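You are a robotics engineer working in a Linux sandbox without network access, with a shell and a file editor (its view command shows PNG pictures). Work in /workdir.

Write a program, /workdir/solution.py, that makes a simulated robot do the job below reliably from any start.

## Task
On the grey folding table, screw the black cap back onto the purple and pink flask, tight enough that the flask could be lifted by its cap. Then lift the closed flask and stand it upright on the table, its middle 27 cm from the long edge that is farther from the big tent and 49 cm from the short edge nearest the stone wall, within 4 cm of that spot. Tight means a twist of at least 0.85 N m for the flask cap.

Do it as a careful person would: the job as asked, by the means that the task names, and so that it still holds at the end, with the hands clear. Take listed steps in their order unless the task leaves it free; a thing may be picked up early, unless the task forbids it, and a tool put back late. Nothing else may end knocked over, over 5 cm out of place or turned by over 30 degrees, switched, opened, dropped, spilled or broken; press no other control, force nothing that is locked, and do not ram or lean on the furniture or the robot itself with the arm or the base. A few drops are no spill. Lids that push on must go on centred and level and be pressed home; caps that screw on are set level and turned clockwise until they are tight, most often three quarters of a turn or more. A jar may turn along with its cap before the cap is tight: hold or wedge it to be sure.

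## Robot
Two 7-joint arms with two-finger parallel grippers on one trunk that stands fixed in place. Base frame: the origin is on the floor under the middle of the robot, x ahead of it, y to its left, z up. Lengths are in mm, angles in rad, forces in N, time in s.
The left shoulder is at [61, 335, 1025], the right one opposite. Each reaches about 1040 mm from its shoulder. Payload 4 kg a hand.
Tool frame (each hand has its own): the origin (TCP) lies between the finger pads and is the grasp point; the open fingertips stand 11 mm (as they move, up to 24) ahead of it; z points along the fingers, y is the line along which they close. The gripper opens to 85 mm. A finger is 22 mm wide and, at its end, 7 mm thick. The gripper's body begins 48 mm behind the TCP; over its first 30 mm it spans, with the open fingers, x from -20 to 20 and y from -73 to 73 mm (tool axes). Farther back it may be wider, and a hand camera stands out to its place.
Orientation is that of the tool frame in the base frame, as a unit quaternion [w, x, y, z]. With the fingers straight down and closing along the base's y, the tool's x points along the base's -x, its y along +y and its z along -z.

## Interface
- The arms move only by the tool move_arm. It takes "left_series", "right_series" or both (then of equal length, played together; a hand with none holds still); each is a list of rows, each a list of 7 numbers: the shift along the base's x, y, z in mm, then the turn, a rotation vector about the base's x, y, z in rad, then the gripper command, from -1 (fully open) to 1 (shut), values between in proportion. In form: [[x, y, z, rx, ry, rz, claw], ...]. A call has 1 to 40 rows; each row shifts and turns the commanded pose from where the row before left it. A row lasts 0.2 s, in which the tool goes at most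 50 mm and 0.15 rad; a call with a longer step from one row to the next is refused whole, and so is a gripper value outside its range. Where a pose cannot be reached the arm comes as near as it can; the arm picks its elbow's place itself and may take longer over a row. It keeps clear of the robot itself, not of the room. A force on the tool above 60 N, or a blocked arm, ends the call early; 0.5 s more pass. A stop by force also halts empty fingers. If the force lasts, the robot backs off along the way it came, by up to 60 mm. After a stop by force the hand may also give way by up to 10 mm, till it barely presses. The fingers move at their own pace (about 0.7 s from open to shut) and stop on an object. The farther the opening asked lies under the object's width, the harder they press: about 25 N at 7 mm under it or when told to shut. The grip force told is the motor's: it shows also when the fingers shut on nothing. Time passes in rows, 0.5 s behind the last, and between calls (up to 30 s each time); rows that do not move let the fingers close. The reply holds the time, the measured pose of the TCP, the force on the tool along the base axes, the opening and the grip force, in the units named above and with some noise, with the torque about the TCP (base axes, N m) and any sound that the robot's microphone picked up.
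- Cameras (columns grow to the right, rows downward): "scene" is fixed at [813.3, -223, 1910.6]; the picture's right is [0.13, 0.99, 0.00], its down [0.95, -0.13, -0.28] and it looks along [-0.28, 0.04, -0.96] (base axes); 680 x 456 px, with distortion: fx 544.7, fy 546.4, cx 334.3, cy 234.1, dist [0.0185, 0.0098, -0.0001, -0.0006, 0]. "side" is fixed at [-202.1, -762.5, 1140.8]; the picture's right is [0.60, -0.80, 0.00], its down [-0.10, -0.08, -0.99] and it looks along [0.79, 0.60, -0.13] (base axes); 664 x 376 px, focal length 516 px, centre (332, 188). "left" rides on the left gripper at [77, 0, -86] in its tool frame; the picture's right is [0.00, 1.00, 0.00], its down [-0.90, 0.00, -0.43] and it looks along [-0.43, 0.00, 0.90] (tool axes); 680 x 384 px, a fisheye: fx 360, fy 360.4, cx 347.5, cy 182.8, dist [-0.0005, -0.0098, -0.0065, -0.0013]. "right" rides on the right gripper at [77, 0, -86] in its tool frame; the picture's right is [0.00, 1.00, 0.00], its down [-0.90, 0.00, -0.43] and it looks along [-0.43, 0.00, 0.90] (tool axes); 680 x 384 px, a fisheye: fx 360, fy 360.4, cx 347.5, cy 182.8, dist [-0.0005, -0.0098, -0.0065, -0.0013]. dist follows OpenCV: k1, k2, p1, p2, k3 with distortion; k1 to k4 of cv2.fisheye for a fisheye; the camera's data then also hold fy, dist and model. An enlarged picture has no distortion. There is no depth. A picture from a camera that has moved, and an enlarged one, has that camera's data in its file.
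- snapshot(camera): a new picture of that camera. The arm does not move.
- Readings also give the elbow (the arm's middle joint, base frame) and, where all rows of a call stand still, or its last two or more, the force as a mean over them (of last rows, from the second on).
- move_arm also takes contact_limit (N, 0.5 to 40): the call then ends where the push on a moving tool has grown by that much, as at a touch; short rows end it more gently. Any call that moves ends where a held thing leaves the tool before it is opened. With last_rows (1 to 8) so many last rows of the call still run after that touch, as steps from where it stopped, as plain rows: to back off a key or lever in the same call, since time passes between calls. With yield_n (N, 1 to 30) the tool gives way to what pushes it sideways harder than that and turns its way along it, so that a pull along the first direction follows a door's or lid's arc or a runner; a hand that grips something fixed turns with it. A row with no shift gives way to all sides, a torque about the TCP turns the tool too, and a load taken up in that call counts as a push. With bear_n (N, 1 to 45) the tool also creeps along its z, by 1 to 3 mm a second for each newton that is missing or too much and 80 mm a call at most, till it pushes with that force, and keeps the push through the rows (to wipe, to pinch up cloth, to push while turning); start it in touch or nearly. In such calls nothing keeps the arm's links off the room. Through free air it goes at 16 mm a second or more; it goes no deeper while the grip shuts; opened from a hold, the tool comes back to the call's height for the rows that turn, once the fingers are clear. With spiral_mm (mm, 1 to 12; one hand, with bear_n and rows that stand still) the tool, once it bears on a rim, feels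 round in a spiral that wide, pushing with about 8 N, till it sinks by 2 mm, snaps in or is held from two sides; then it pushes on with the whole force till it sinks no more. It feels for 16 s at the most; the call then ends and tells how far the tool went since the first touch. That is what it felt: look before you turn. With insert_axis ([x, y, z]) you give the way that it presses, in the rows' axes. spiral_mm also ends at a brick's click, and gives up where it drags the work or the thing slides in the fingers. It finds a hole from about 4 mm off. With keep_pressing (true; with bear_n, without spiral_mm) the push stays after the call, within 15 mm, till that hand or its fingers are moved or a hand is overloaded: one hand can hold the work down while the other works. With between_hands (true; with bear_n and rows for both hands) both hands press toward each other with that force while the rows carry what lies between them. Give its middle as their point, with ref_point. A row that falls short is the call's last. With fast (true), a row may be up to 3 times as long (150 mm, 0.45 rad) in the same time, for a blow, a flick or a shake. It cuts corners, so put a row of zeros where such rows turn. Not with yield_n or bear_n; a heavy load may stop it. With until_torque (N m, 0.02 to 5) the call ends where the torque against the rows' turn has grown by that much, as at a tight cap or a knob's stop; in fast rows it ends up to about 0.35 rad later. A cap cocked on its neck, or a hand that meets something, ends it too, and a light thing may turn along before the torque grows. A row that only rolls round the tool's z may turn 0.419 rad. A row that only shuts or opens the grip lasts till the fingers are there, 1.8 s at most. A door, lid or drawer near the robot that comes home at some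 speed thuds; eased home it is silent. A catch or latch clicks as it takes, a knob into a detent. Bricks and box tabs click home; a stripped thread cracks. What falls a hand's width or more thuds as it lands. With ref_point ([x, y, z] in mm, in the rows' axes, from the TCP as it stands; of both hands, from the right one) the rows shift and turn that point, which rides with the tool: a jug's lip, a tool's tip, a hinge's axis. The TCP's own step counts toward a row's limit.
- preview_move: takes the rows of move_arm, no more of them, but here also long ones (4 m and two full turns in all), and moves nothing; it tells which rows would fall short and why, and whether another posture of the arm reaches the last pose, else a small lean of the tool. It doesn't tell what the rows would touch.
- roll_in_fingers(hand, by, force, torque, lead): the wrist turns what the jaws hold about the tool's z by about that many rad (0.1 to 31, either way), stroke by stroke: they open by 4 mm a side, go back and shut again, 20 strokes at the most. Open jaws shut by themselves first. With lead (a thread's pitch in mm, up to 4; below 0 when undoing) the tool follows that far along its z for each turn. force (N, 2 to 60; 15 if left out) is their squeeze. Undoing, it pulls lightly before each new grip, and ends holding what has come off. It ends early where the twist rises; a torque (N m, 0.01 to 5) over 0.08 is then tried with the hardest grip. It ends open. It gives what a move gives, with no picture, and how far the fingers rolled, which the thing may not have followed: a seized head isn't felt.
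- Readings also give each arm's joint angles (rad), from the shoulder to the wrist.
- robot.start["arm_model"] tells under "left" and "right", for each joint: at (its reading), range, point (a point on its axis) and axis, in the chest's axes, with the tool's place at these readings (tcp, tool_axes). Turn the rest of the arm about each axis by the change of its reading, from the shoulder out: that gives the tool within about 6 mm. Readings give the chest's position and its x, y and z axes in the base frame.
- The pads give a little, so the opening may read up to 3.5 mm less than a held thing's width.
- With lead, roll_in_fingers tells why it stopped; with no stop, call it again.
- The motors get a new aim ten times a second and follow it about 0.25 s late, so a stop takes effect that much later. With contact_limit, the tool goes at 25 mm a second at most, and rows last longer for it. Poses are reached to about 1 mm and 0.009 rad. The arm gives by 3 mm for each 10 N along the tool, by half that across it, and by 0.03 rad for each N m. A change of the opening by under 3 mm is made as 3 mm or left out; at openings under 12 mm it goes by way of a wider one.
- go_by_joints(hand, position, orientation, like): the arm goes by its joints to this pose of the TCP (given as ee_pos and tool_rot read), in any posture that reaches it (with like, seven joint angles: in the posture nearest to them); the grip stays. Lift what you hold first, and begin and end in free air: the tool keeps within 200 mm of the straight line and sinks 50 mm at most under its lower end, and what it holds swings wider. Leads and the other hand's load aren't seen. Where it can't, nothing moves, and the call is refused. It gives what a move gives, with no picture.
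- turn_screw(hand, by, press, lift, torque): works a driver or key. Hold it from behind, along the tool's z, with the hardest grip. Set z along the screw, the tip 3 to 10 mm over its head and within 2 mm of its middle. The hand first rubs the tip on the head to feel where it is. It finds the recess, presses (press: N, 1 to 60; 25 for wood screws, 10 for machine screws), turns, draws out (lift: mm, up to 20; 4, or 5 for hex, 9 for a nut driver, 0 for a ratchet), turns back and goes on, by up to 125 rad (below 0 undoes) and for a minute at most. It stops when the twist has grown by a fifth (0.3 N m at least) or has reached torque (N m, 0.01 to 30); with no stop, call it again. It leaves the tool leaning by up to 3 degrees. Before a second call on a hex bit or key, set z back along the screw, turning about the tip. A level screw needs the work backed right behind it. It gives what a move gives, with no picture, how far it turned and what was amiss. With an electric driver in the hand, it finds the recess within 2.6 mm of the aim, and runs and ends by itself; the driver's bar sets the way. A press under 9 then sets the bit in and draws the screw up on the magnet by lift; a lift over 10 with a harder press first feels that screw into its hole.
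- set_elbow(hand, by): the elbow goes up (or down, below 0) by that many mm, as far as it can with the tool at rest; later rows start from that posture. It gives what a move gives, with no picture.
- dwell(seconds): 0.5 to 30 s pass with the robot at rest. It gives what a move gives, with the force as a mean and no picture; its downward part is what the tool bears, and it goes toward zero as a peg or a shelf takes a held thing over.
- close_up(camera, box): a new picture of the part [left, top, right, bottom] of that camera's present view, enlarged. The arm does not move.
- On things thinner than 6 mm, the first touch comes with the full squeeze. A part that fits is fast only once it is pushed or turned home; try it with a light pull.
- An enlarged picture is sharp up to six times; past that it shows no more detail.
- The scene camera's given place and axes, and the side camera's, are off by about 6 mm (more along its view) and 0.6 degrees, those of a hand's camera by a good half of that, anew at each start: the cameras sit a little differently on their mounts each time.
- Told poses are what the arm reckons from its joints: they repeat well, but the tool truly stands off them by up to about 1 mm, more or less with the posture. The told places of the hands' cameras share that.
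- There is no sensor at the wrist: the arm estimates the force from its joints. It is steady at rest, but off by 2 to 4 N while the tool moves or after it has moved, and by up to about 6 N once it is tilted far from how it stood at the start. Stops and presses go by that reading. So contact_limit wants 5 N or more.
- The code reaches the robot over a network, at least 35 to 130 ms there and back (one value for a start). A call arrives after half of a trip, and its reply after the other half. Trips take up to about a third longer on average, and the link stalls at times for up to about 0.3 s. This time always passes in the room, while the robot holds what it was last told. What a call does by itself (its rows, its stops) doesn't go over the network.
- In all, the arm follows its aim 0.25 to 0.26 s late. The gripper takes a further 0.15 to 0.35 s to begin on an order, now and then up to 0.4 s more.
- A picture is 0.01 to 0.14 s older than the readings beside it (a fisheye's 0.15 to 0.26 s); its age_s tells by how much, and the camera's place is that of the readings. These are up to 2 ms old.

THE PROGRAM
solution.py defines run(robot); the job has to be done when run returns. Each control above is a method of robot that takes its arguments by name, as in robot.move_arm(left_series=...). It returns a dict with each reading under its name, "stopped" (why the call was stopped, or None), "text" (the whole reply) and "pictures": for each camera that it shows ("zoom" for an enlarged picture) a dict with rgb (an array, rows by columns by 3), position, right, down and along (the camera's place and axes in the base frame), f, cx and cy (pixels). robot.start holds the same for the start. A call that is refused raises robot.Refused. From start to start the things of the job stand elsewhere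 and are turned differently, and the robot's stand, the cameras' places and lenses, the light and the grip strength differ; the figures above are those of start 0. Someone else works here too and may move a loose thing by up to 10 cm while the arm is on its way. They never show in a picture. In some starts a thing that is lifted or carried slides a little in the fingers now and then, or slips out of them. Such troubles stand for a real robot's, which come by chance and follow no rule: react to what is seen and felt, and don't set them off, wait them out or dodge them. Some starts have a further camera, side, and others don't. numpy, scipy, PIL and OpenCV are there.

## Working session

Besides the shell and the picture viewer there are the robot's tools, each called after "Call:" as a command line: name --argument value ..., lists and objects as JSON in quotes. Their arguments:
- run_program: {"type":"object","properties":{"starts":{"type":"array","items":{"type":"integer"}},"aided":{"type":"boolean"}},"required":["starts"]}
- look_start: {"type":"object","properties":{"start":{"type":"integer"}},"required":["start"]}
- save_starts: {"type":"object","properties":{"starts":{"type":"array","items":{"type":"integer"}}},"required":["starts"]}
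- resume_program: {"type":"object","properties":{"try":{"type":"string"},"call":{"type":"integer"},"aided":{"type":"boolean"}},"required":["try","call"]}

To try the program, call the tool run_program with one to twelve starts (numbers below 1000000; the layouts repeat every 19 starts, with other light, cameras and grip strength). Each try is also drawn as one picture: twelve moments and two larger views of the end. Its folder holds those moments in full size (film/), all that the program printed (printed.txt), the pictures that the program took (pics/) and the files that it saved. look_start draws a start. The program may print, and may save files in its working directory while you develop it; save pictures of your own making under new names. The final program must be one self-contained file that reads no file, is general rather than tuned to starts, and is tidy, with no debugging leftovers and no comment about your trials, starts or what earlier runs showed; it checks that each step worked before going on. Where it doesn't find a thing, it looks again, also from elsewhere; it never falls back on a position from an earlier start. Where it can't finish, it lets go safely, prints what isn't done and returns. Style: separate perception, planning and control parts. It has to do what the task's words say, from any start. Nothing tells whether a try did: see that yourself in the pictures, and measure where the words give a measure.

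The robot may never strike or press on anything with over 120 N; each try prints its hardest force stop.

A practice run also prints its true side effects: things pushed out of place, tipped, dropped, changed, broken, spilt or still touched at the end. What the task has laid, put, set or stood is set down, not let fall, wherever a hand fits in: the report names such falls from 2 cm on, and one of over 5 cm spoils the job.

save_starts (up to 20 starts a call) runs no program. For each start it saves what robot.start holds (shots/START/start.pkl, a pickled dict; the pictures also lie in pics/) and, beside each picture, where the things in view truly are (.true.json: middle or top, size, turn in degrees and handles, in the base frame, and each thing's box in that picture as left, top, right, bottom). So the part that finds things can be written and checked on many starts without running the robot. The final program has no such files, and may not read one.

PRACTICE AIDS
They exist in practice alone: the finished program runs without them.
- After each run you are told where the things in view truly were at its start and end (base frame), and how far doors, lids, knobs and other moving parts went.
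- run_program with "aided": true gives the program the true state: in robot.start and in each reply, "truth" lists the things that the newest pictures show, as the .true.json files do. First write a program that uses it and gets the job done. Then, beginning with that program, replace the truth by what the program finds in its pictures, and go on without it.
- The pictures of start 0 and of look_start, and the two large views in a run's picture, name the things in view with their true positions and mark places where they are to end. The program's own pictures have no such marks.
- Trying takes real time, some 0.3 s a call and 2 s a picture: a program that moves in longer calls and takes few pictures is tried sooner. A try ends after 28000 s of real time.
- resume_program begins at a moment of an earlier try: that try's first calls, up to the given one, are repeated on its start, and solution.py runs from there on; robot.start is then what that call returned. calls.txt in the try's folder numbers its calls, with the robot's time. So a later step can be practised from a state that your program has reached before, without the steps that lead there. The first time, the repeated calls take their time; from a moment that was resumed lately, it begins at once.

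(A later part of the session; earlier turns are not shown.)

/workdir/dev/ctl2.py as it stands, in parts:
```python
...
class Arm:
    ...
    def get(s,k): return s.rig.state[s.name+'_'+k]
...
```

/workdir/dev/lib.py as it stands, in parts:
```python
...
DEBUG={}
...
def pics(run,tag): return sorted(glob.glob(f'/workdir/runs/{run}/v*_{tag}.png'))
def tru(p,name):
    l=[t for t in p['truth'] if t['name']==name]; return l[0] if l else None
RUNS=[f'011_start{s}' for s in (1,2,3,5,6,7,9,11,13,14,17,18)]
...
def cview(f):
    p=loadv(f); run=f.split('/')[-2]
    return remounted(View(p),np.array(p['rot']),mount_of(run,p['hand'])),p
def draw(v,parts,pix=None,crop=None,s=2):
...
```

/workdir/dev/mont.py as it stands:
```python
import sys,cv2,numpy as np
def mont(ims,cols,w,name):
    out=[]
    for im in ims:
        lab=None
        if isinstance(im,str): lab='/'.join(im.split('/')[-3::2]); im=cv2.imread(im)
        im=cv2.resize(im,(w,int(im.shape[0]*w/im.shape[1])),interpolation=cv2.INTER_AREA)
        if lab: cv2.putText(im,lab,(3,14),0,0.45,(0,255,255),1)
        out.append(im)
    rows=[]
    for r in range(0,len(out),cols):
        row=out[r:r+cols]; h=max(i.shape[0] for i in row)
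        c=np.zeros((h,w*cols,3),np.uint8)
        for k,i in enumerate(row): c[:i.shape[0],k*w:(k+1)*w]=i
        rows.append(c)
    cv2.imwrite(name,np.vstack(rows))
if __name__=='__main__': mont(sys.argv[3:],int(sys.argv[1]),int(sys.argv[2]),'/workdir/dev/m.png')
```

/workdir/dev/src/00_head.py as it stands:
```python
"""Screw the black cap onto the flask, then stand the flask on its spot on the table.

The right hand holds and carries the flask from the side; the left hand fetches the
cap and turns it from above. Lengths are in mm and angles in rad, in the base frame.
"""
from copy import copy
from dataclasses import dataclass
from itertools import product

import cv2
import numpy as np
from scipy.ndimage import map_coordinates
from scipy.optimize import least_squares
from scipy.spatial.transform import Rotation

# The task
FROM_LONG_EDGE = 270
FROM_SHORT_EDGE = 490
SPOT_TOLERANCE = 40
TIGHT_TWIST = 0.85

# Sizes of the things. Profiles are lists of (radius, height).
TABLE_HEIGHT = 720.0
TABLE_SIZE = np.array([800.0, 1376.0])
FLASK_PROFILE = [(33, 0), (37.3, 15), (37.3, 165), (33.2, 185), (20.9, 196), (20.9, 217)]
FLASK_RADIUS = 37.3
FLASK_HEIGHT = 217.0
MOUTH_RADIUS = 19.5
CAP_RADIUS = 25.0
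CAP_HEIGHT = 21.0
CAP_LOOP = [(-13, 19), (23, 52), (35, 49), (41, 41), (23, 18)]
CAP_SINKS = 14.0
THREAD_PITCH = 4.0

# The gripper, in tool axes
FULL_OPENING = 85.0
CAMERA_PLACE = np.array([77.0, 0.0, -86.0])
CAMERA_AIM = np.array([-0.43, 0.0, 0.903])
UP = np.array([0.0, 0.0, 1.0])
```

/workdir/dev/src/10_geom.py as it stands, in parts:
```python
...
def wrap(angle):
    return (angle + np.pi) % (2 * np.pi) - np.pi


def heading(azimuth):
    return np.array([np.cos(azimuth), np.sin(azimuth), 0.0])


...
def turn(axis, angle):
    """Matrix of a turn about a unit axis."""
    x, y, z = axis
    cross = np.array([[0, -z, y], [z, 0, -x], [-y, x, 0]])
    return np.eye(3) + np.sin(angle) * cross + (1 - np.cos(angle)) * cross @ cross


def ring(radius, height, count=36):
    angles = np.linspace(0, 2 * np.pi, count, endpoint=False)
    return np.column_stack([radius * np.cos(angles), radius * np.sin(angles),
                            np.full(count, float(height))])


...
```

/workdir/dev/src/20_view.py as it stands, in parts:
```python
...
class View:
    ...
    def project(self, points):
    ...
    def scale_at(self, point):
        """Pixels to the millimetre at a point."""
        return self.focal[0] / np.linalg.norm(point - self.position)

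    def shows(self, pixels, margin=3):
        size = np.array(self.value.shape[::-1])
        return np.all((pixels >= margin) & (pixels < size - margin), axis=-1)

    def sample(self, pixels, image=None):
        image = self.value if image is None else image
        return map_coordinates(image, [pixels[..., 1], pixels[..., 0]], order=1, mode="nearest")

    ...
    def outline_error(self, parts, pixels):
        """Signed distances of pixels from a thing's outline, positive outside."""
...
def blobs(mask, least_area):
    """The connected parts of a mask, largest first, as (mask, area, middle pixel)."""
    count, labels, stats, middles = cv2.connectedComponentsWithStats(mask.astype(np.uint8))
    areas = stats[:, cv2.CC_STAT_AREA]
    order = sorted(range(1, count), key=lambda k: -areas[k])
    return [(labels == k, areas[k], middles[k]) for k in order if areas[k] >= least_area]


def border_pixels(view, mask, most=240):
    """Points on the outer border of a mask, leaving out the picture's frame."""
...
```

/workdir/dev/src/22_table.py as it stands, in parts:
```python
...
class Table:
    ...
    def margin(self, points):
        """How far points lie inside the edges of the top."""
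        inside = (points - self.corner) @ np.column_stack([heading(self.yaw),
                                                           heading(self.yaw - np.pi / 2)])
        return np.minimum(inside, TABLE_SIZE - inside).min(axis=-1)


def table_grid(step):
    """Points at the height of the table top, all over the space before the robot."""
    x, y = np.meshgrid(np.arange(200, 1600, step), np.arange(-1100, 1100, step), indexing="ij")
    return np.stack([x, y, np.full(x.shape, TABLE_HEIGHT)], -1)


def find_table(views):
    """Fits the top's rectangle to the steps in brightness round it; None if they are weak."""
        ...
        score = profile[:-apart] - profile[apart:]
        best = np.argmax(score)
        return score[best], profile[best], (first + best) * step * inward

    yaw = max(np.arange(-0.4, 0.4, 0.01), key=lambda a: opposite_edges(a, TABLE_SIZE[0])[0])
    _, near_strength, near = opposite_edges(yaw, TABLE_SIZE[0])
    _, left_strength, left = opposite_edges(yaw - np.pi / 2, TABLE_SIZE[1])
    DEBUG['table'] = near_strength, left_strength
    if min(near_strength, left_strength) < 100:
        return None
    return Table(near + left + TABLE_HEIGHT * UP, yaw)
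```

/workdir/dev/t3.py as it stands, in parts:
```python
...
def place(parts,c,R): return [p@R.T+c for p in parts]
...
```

```bash
cd /workdir/dev/src; sed -i 's/^MOUTH_RADIUS = 19.5/MOUTH_RADIUS = 18.3/' 00_head.py; sed -i 's/left_strength) < 100/left_strength) < 250/' 22_table.py
cat > 24_cap.py <<'E'
# ---- The cap --------------------------------------------------------------------------

def cap_parts():
    """Convex parts of the cap: z along its axis from the open side, x toward its loop."""
    knot = np.vstack([ring(3.2, -3.5, 8), ring(3.2, 3.5, 8)])[:, [0, 2, 1]]
    bars = [np.vstack([knot + [a[0], 0, a[1]], knot + [b[0], 0, b[1]]])
            for a, b in zip(CAP_LOOP, CAP_LOOP[1:])]
    return [np.vstack([ring(CAP_RADIUS, 0), ring(CAP_RADIUS, CAP_HEIGHT)]), *bars]


CAP_PARTS = [part - CAP_HEIGHT / 2 * UP for part in cap_parts()]
UPRIGHT = (0.0, 0.0)
TOPPLED = [(1.57, 1.0), (1.57, -1.0), (2.11, 1.48), (2.11, -1.48), (2.5, np.pi)]


@dataclass
class Cap:
    """Upright, the yaw is where the loop points; toppled, it is where the top points."""
    middle: np.ndarray
    yaw: float
    tilt: float = 0.0
    roll: float = 0.0

    def parts(self):
        axes = turn(UP, self.yaw) @ turn((0, 1, 0), self.tilt) @ turn(UP, self.roll)
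        return [self.middle + part @ axes.T for part in CAP_PARTS]


def resting_cap(place, yaw, rest=UPRIGHT, level=TABLE_HEIGHT):
    """The cap as it rests on a level surface."""
    lowest = np.vstack(Cap(np.zeros(3), 0.0, *rest).parts())[:, 2].min()
    return Cap(np.r_[place[:2], level - lowest], yaw, *rest)


def dark_spots(view, table):
    """Places on the table that are dark with bright all round them, best first."""
    step = 4.0
    grid = table_grid(step) + 15 * UP
    pixels = view.project(grid)
    disc = cv2.getStructuringElement(cv2.MORPH_ELLIPSE, (7, 7)).astype(np.float32)
    inner = cv2.filter2D(view.sample(pixels), -1, disc / disc.sum())
    grey = view.sample(pixels, cv2.blur(view.rgb.min(axis=2).astype(np.float32), (3, 3)))
    around = [np.roll(grey, np.round(shift[:2] / step).astype(int), (0, 1))
              for shift in ring(46, 0, 16)]
    score = (np.sort(around, axis=0)[5] + 10) / (inner + 10)
    score *= view.shows(pixels, 8) & (table.margin(grid) > 10)
    score = cv2.GaussianBlur(score, (0, 0), 1.0)
    peaks = np.argwhere((score == cv2.dilate(score, np.ones((15, 15)))) & (score > 1.15))
    DEBUG['spots'] = np.array(sorted([score[tuple(p)] for p in peaks], reverse=True))
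    return [grid[tuple(peak)] for peak in sorted(peaks, key=lambda p: -score[tuple(p)])]


def dark_outline(view, point):
    """Border pixels of the cap-sized dark patch at a point; None if there is none."""
    middle, scale = view.project(point), view.scale_at(point)
    rows, columns = np.indices(view.value.shape)
    distance = np.hypot(columns - middle[0], rows - middle[1]) / scale
    core, surround = distance < 15, (distance > 38) & (distance < 58)
    if not view.shows(middle, 10):
        return None
    dark, shade = np.percentile(view.value[core], 50), np.percentile(view.value[surround], 35)
    if shade < 1.3 * dark:
        return None
    mask = (view.value < (dark + shade) / 2) & (distance < 70)
    brush = cv2.getStructuringElement(cv2.MORPH_ELLIPSE, (int(2.2 * scale) | 1,) * 2)
    mask = cv2.morphologyEx(mask.astype(np.uint8), cv2.MORPH_OPEN, brush)
    found = [blob for blob, _, _ in blobs(mask, 700 * scale ** 2) if (blob & core).any()]
    return border_pixels(view, found[0], 150) if found else None


def fit_cap(sightings, guess):
    """Refines a cap's place and yaw on (view, outline) pairs, each with a place of its own.

    Gives the cap as the first view places it, and the share of the outlines that it meets.
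    """
    def cap_in(x, index):
        shift = np.r_[x[1 + 2 * index:3 + 2 * index], 0]
        return replace(guess, middle=guess.middle + shift, yaw=guess.yaw + x[0] / 40)

    def residuals(x):
        return np.concatenate([view.outline_error(cap_in(x, k).parts(), outline)
                               / view.scale_at(guess.middle)
                               for k, (view, outline) in enumerate(sightings)])

    rough = fit(residuals, np.zeros(1 + 2 * len(sightings)), scale=4)
    fine = fit(residuals, rough.x, scale=0.7)
    return cap_in(fine.x, 0), float(np.mean(1 / (1 + (fine.fun / 1.5) ** 2)))


def find_cap(views, point, rests, level=TABLE_HEIGHT):
    """The cap near a point, in the resting pose that fits best; None if none fits."""
    sightings = [(view, outline) for view in views
                 if (outline := dark_outline(view, point)) is not None]
    if not sightings:
        return None
    best, best_share = None, 0.6
    for rest in rests:
        for yaw in np.arange(8) * np.pi / 4:
            cap, share = fit_cap(sightings, resting_cap(point, yaw, rest, level))
            DEBUG.setdefault('cap', {})[rest] = round(max(share, DEBUG.get('cap', {}).get(rest, 0)), 2)
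            if share > best_share:
                best, best_share = cap, share
        if best_share > 0.9 and not DEBUG.get('all'):
            break
    return best


def held_rim_shift(view, base, axes, direction):
    """How far along a direction the held cap is from the place that its base should have.

    Goes by the arc of its lower rim that faces the camera; None if that doesn't stand out.
    """
    angles = np.linspace(-0.6, 0.6, 41)[:, None]
    outward = np.cos(angles) * axes[:, 0] + np.sin(angles) * axes[:, 1]
    shifts = np.arange(-14, 14, 0.1)
    arcs = base + CAP_RADIUS * outward + shifts[:, None, None] * direction
    outside = view.sample(view.project(arcs + 0.7 * outward))
    inside = view.sample(view.project(arcs - 0.7 * outward))
    contrast = np.mean((outside - inside) / (outside + inside + 20), axis=1)
    DEBUG['rim'] = contrast.max()
    return shifts[np.argmax(contrast)] if contrast.max() > 0.1 else None


E
sed -i 's/^from dataclasses import dataclass/from dataclasses import dataclass, replace/' 00_head.py
cd ..; cat > t5.py <<'E'
from lib import *
import time
def captruth(p):
    t=tru(p,'flask cap')
    if t is None: return np.full(3,np.nan),np.nan
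    a=np.radians(t['yaw']); c=np.array(t['centre'])-9.5*heading(a); c[2]=730.5; return c,a
DEBUG['all']=1
for run in RUNS:
    vl,p=cview(pics(run,'lready')[0]); vr,_=cview(pics(run,'rready')[0]); T=find_table([vl,vr]); print(run)
    for tag in ['lready','rready','lsurvey']:
        v,q=cview(pics(run,tag)[0]); c,a=captruth(q if tag=='lsurvey' else p); s=dark_spots(v,T)
        print('   ',tag,DEBUG['spots'],[(x-c)[:2].round() for x in s[:2]])
    for tag in ['capfar','capnear','capvert']:
        v,q=cview(pics(run,tag)[-1]); c,a=captruth(q); DEBUG['cap']={}; t0=time.time()
        cap=find_cap([v],c+[5,-5,4],[UPRIGHT]+TOPPLED)
        print('   ',tag,cap and ((cap.middle-c)[:2],round(wrap(cap.yaw-a),2),cap.tilt),list(DEBUG['cap'].values()),round(time.time()-t0,1))
    v,q=cview(pics(run,'capheld')[0]); c,a=captruth(q); R=np.array(q['rot']); base=np.r_[q['tcp'][:2],720]
    s=held_rim_shift(v,base,R,R[:,0]); print('    held',round(s,1),round((c-base)@R[:,0],1),round(DEBUG['rim'],2),end='')
    off=R.T@(base+s*R[:,0]-q['tcp'])
    for tag in ['capover','capon']:
        for f in pics(run,tag):
            v,q=cview(f); R=np.array(q['rot']); z=held_rim_shift(v,q['tcp']+R@off,R,R[:,2]); print('  ',tag,z and round(z,1),round(DEBUG['rim'],2),tru(q,'flask cap') and tru(q,'flask cap')['tilt'],end='')
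    print()
E
python t5.py
```

```text
011_start1
    lready [2.17 1.91 1.56 1.22 1.21 1.19] [array([-92., 324.]), array([-8., -4.])]
    rready [9.4  2.44 1.66 1.66 1.28] [array([-140.,  228.]), array([ -8., -16.])]
    lsurvey [2.6  2.53 2.45 1.73] [array([-129., -566.]), array([-1., -6.])]
    capfar (array([-1.5 , -2.27]), np.float64(-0.01), 0.0) [0.71, 0.41, 0.45, 0.51, 0.55, 0.6] 1.2
    capnear (array([-1.46, -2.31]), np.float64(-0.01), 0.0) [0.91, 0.47, 0.4, 0.53, 0.53, 0.56] 1.3
    capvert (array([ 1.14, -1.63]), np.float64(-0.01), 0.0) [0.84, 0.44, 0.41, 0.46, 0.48, 0.63] 1.3
    held 0.3 0.2 0.33   capover -0.8 0.44 0   capon -0.7 0.44 0
011_start2
    lready [3.95 1.9  1.76 1.28 1.24 1.21 1.18 1.17] [array([ 110., -512.]), array([-2.,  0.])]
    rready [5.82 1.68 1.35 1.26] [array([ 138., -148.]), array([-2.,  4.])]
    lsurvey [2.71 2.39 1.42 1.41 1.17] [array([-58., 120.]), array([ 2., -8.])]
    capfar (array([-0.49, -0.16]), np.float64(0.0), 0.0) [0.79, 0.48, 0.48, 0.56, 0.6, 0.68] 1.5
    capnear (array([-0.4 , -0.35]), np.float64(-0.0), 0.0) [0.93, 0.45, 0.39, 0.52, 0.51, 0.57] 1.4
    capvert (array([ 1.18, -0.01]), np.float64(0.0), 0.0) [0.84, 0.44, 0.42, 0.5, 0.52, 0.62] 1.4
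    held 0.2 -0.1 0.28   capover -0.8 0.46 0   capon 0.3 0.47 0
011_start3
    lready [3.93 2.37 2.06 1.26 1.18 1.17] [array([-114., -326.]), array([-42., 366.])]
    rready [4.61 2.01 1.78 1.28] [array([-70.,  58.]), array([-10.,  -6.])]
    lsurvey [2.6  2.49 1.8  1.3  1.28] [array([-6., -8.]), array([-58., 128.])]
    capfar (array([-2.35, -0.61]), np.float64(-0.0), 0.0) [0.65, 0.38, 0.38, 0.52, 0.51, 0.56] 1.3
    capnear (array([-1.93, -0.34]), np.float64(-0.0), 0.0) [0.91, 0.47, 0.39, 0.52, 0.53, 0.59] 1.4
    capvert (array([-0.45, -0.68]), np.float64(-0.01), 0.0) [0.76, 0.45, 0.42, 0.48, 0.47, 0.61] 1.4
    held -0.7 -0.3 0.35   capover -0.9 0.42 1   capon -0.9 0.41 0
011_start5
    lready [4.72 1.91 1.9  1.4  1.33 1.27 1.24 1.23 1.2  1.2  1.19 1.19 1.16] [array([ 114., -282.]), array([-6.,  2.])]
    rready [4.47 2.01 1.93 1.88 1.5  1.49 1.26 1.18 1.18 1.17 1.17 1.17] [array([150.,  74.]), array([-10.,  -2.])]
    lsurvey [3.37 2.83 1.48 1.44 1.31 1.26 1.24 1.24 1.19 1.15 1.15] [array([-66., 121.]), array([2., 1.])]
    capfar (array([0.46, 0.77]), np.float64(-0.0), 0.0) [0.68, 0.45, 0.42, 0.54, 0.54, 0.59] 1.3
    capnear (array([0.09, 0.64]), np.float64(-0.0), 0.0) [0.91, 0.46, 0.39, 0.51, 0.52, 0.59] 1.3
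    capvert (array([0.47, 0.94]), np.float64(0.0), 0.0) [0.75, 0.45, 0.44, 0.49, 0.46, 0.58] 1.3
    held 0.4 0.1 0.32   capover -1.7 0.45 0   capon -1.4 0.47 0
011_start6
    lready [2.29 2.   1.84 1.28 1.25 1.23] [array([-2., -2.]), array([-46., 250.])]
    rready [6.62 2.53 1.9  1.82 1.42 1.18] [array([-174.,  154.]), array([ 6., 14.])]
    lsurvey [2.53 2.22 1.87 1.29 1.25] [array([ 2., -4.]), array([-62., 112.])]
    capfar (array([-1.17, -1.28]), np.float64(-0.02), 0.0) [0.76, 0.46, 0.41, 0.53, 0.51, 0.55] 1.2
    capnear (array([-1.29, -0.81]), np.float64(-0.01), 0.0) [0.87, 0.47, 0.39, 0.49, 0.53, 0.56] 1.3
    capvert (array([ 0.82, -0.28]), np.float64(-0.02), 0.0) [0.81, 0.45, 0.41, 0.47, 0.46, 0.62] 1.3
    held -0.4 0.3 0.32   capover 0.4 0.39 10   capon 1.1 0.45 10
011_start7
    lready [2.39 1.9  1.86 1.53 1.41 1.26 1.26 1.21 1.21 1.18 1.17 1.16 1.15] [array([-182.,  -86.]), array([-38., 258.])]
    rready [6.04 2.2  1.73 1.63 1.37 1.36] [array([-130.,  258.]), array([-2., 10.])]
    lsurvey [3.17 2.49 1.4  1.34 1.16] [array([-76., 137.]), array([-4., -3.])]
    capfar (array([-0.16, -0.59]), np.float64(-0.01), 0.0) [0.75, 0.48, 0.49, 0.53, 0.6, 0.63] 1.5
    capnear (array([-0.64, -0.39]), np.float64(-0.01), 0.0) [0.88, 0.46, 0.4, 0.54, 0.55, 0.59] 1.5
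    capvert (array([0.87, 0.26]), np.float64(-0.01), 0.0) [0.72, 0.46, 0.44, 0.49, 0.45, 0.6] 1.3
    held 0.6 0.5 0.33   capover -0.4 0.46 0   capon -1.4 0.46 0
011_start9
    lready [3.25 2.31 2.19 1.56 1.44 1.38 1.27 1.25 1.25 1.24 1.23 1.23 1.15] [array([ -54., -270.]), array([-42., 270.])]
    rready [5.85 1.88 1.53 1.5  1.44 1.34 1.29 1.26 1.24 1.23 1.23 1.16 1.16] [array([-18., 106.]), array([  42., -546.])]
    lsurvey [3.08 2.19 1.6  1.59 1.24 1.24 1.24 1.21 1.2  1.16] [array([-76., 252.]), array([-12.,   0.])]
    capfar (array([-1.65, -0.1 ]), np.float64(-0.01), 0.0) [0.83, 0.52, 0.41, 0.56, 0.61, 0.65] 1.3
    capnear (array([-1.21,  0.29]), np.float64(-0.01), 0.0) [0.92, 0.45, 0.38, 0.51, 0.51, 0.57] 1.3
    capvert (array([-0.  ,  0.04]), np.float64(-0.0), 0.0) [0.76, 0.46, 0.42, 0.48, 0.46, 0.58] 1.3
    held -0.3 -0.6 0.29   capover -1.4 0.45 2   capon -1.2 0.44 0
011_start11
    lready [4.45 2.43 2.14 1.66 1.3  1.24 1.18] [array([ 306., -184.]), array([-2.,  0.])]
    rready [5.5  2.22 1.8  1.53 1.17 1.17] [array([334., 180.]), array([ 2., 16.])]
    lsurvey [3.45 2.65 2.39 2.02 1.3  1.21 1.19] [array([ 314., -620.]), array([-2., -4.])]
    capfar (array([-1.33, -0.06]), np.float64(-0.01), 0.0) [0.62, 0.35, 0.31, 0.45, 0.42, 0.44] 1.2
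    capnear (array([-1.24, -0.04]), np.float64(-0.01), 0.0) [0.82, 0.45, 0.37, 0.49, 0.47, 0.53] 1.3
    capvert (array([-1.04, -0.3 ]), np.float64(-0.0), 0.0) [0.83, 0.45, 0.41, 0.48, 0.49, 0.64] 1.4
    held -1.3 -0.8 0.31   capover -0.8 0.39 0   capon -1.7 0.47 0
011_start13
    lready [3.87 1.92 1.91 1.77 1.46 1.42 1.41 1.36 1.27 1.25 1.25 1.24 1.18 1.15] [array([-118., -398.]), array([-46., 258.])]
    rready [4.71 2.43 1.91 1.42 1.33 1.3  1.26 1.25 1.24 1.23 1.22 1.2  1.19 1.18 1.17 1.17] [array([-86., -34.]), array([10., 14.])]
    lsurvey [3.31 2.77 1.5  1.45 1.3  1.27 1.23 1.22 1.18 1.17 1.16 1.15 1.15] [array([-62., 119.]), array([-2., -5.])]
    capfar (array([-0.76, -0.04]), np.float64(0.0), 0.0) [0.73, 0.49, 0.47, 0.54, 0.59, 0.63] 1.4
    capnear (array([-0.19,  0.02]), np.float64(0.0), 0.0) [0.9, 0.44, 0.39, 0.54, 0.54, 0.59] 1.5
    capvert (array([-0.17, -0.09]), np.float64(0.02), 0.0) [0.76, 0.44, 0.42, 0.5, 0.47, 0.58] 1.3
    held -0.6 -0.4 0.28   capover -0.9 0.45 1   capon -0.7 0.46 0
011_start14
    lready [7.96 2.22 2.04 1.56 1.34 1.25] [array([ 316., -182.]), array([-12.,  -2.])]
    rready [6.06 2.23 1.74 1.6  1.29 1.16] [array([344., 174.]), array([-12., -14.])]
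    lsurvey [4.96 2.64 2.31 2.03] [array([ 383., -673.]), array([ 3., -5.])]
    capfar (array([-0.58, -0.79]), np.float64(-3.12), 0.0) [0.62, 0.35, 0.31, 0.45, 0.43, 0.47] 1.2
    capnear (array([-0.61, -0.6 ]), np.float64(-0.01), 0.0) [0.63, 0.34, 0.33, 0.42, 0.4, 0.44] 1.2
    capvert (array([ 0.33, -0.5 ]), np.float64(-0.02), 0.0) [0.86, 0.41, 0.4, 0.49, 0.5, 0.64] 1.4
    held -0.7 -0.3 0.35   capover -0.8 0.42 0   capon -0.0 0.43 0
011_start17
    lready [2.59 2.09 2.01 1.51 1.21 1.18] [array([-144., -208.]), array([-100.,  308.])]
    rready [4.81 2.35 1.54 1.45 1.3 ] [array([-112.,  168.]), array([-12.,  -8.])]
    lsurvey [2.54 2.32 1.8 ] [array([-4., -4.]), array([-72., 112.])]
    capfar (array([-0.43, -0.35]), np.float64(-0.01), 0.0) [0.75, 0.43, 0.4, 0.55, 0.52, 0.56] 1.2
    capnear (array([-0.57, -0.38]), np.float64(-0.01), 0.0) [0.91, 0.48, 0.39, 0.52, 0.53, 0.59] 1.4
    capvert (array([0.22, 0.28]), np.float64(-0.02), 0.0) [0.79, 0.43, 0.4, 0.47, 0.44, 0.61] 1.4
    held -1.0 -0.3 0.31   capover 6.3 0.12 144
011_start18
    lready [3.33 2.07 1.86 1.41 1.32 1.29 1.27 1.26 1.25 1.25 1.21 1.21 1.2  1.2  1.16 1.15 1.15] [array([ -66., -292.]), array([-6.,  0.])]
    rready [3.93 1.57 1.26 1.22 1.17 1.15] [array([-30.,  68.]), array([  34., -480.])]
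    lsurvey [2.9  2.64 1.6  1.48 1.31 1.28 1.28 1.24 1.19 1.19 1.16] [array([-61., 111.]), array([ 3., -9.])]
    capfar (array([-1.43, -1.14]), np.float64(-0.01), 0.0) [0.74, 0.44, 0.44, 0.55, 0.61, 0.65] 1.5
    capnear (array([-1.29, -0.7 ]), np.float64(-0.01), 0.0) [0.91, 0.46, 0.38, 0.52, 0.56, 0.6] 1.4
    capvert (array([-0.45, -0.93]), np.float64(-0.02), 0.0) [0.81, 0.44, 0.41, 0.47, 0.48, 0.64] 1.4
    held -2.0 -0.7 0.31   capover 0.3 0.46 1   capon 0.3 0.47 0
```

```bash
cd /workdir/dev; cat > t6.py <<'E'
from lib import *
from mont import mont
def captruth(p):
    t=tru(p,'flask cap'); a=np.radians(t['yaw']); c=np.array(t['centre'])-9.5*heading(a); c[2]=730.5; return c,a
ims=[]
for run in ['011_start3','011_start11','011_start14','011_start7']:
    for tag in ['capfar','capnear','capvert']:
        v,q=cview(pics(run,tag)[-1]); c,a=captruth(q); px=dark_outline(v,c)
        cap=find_cap([v],c,[UPRIGHT]); ims.append(draw(v,cap.parts(),px,s=3))
mont(ims,4,400,'m.png')
E
python t6.py
```

```text
(no output)
```

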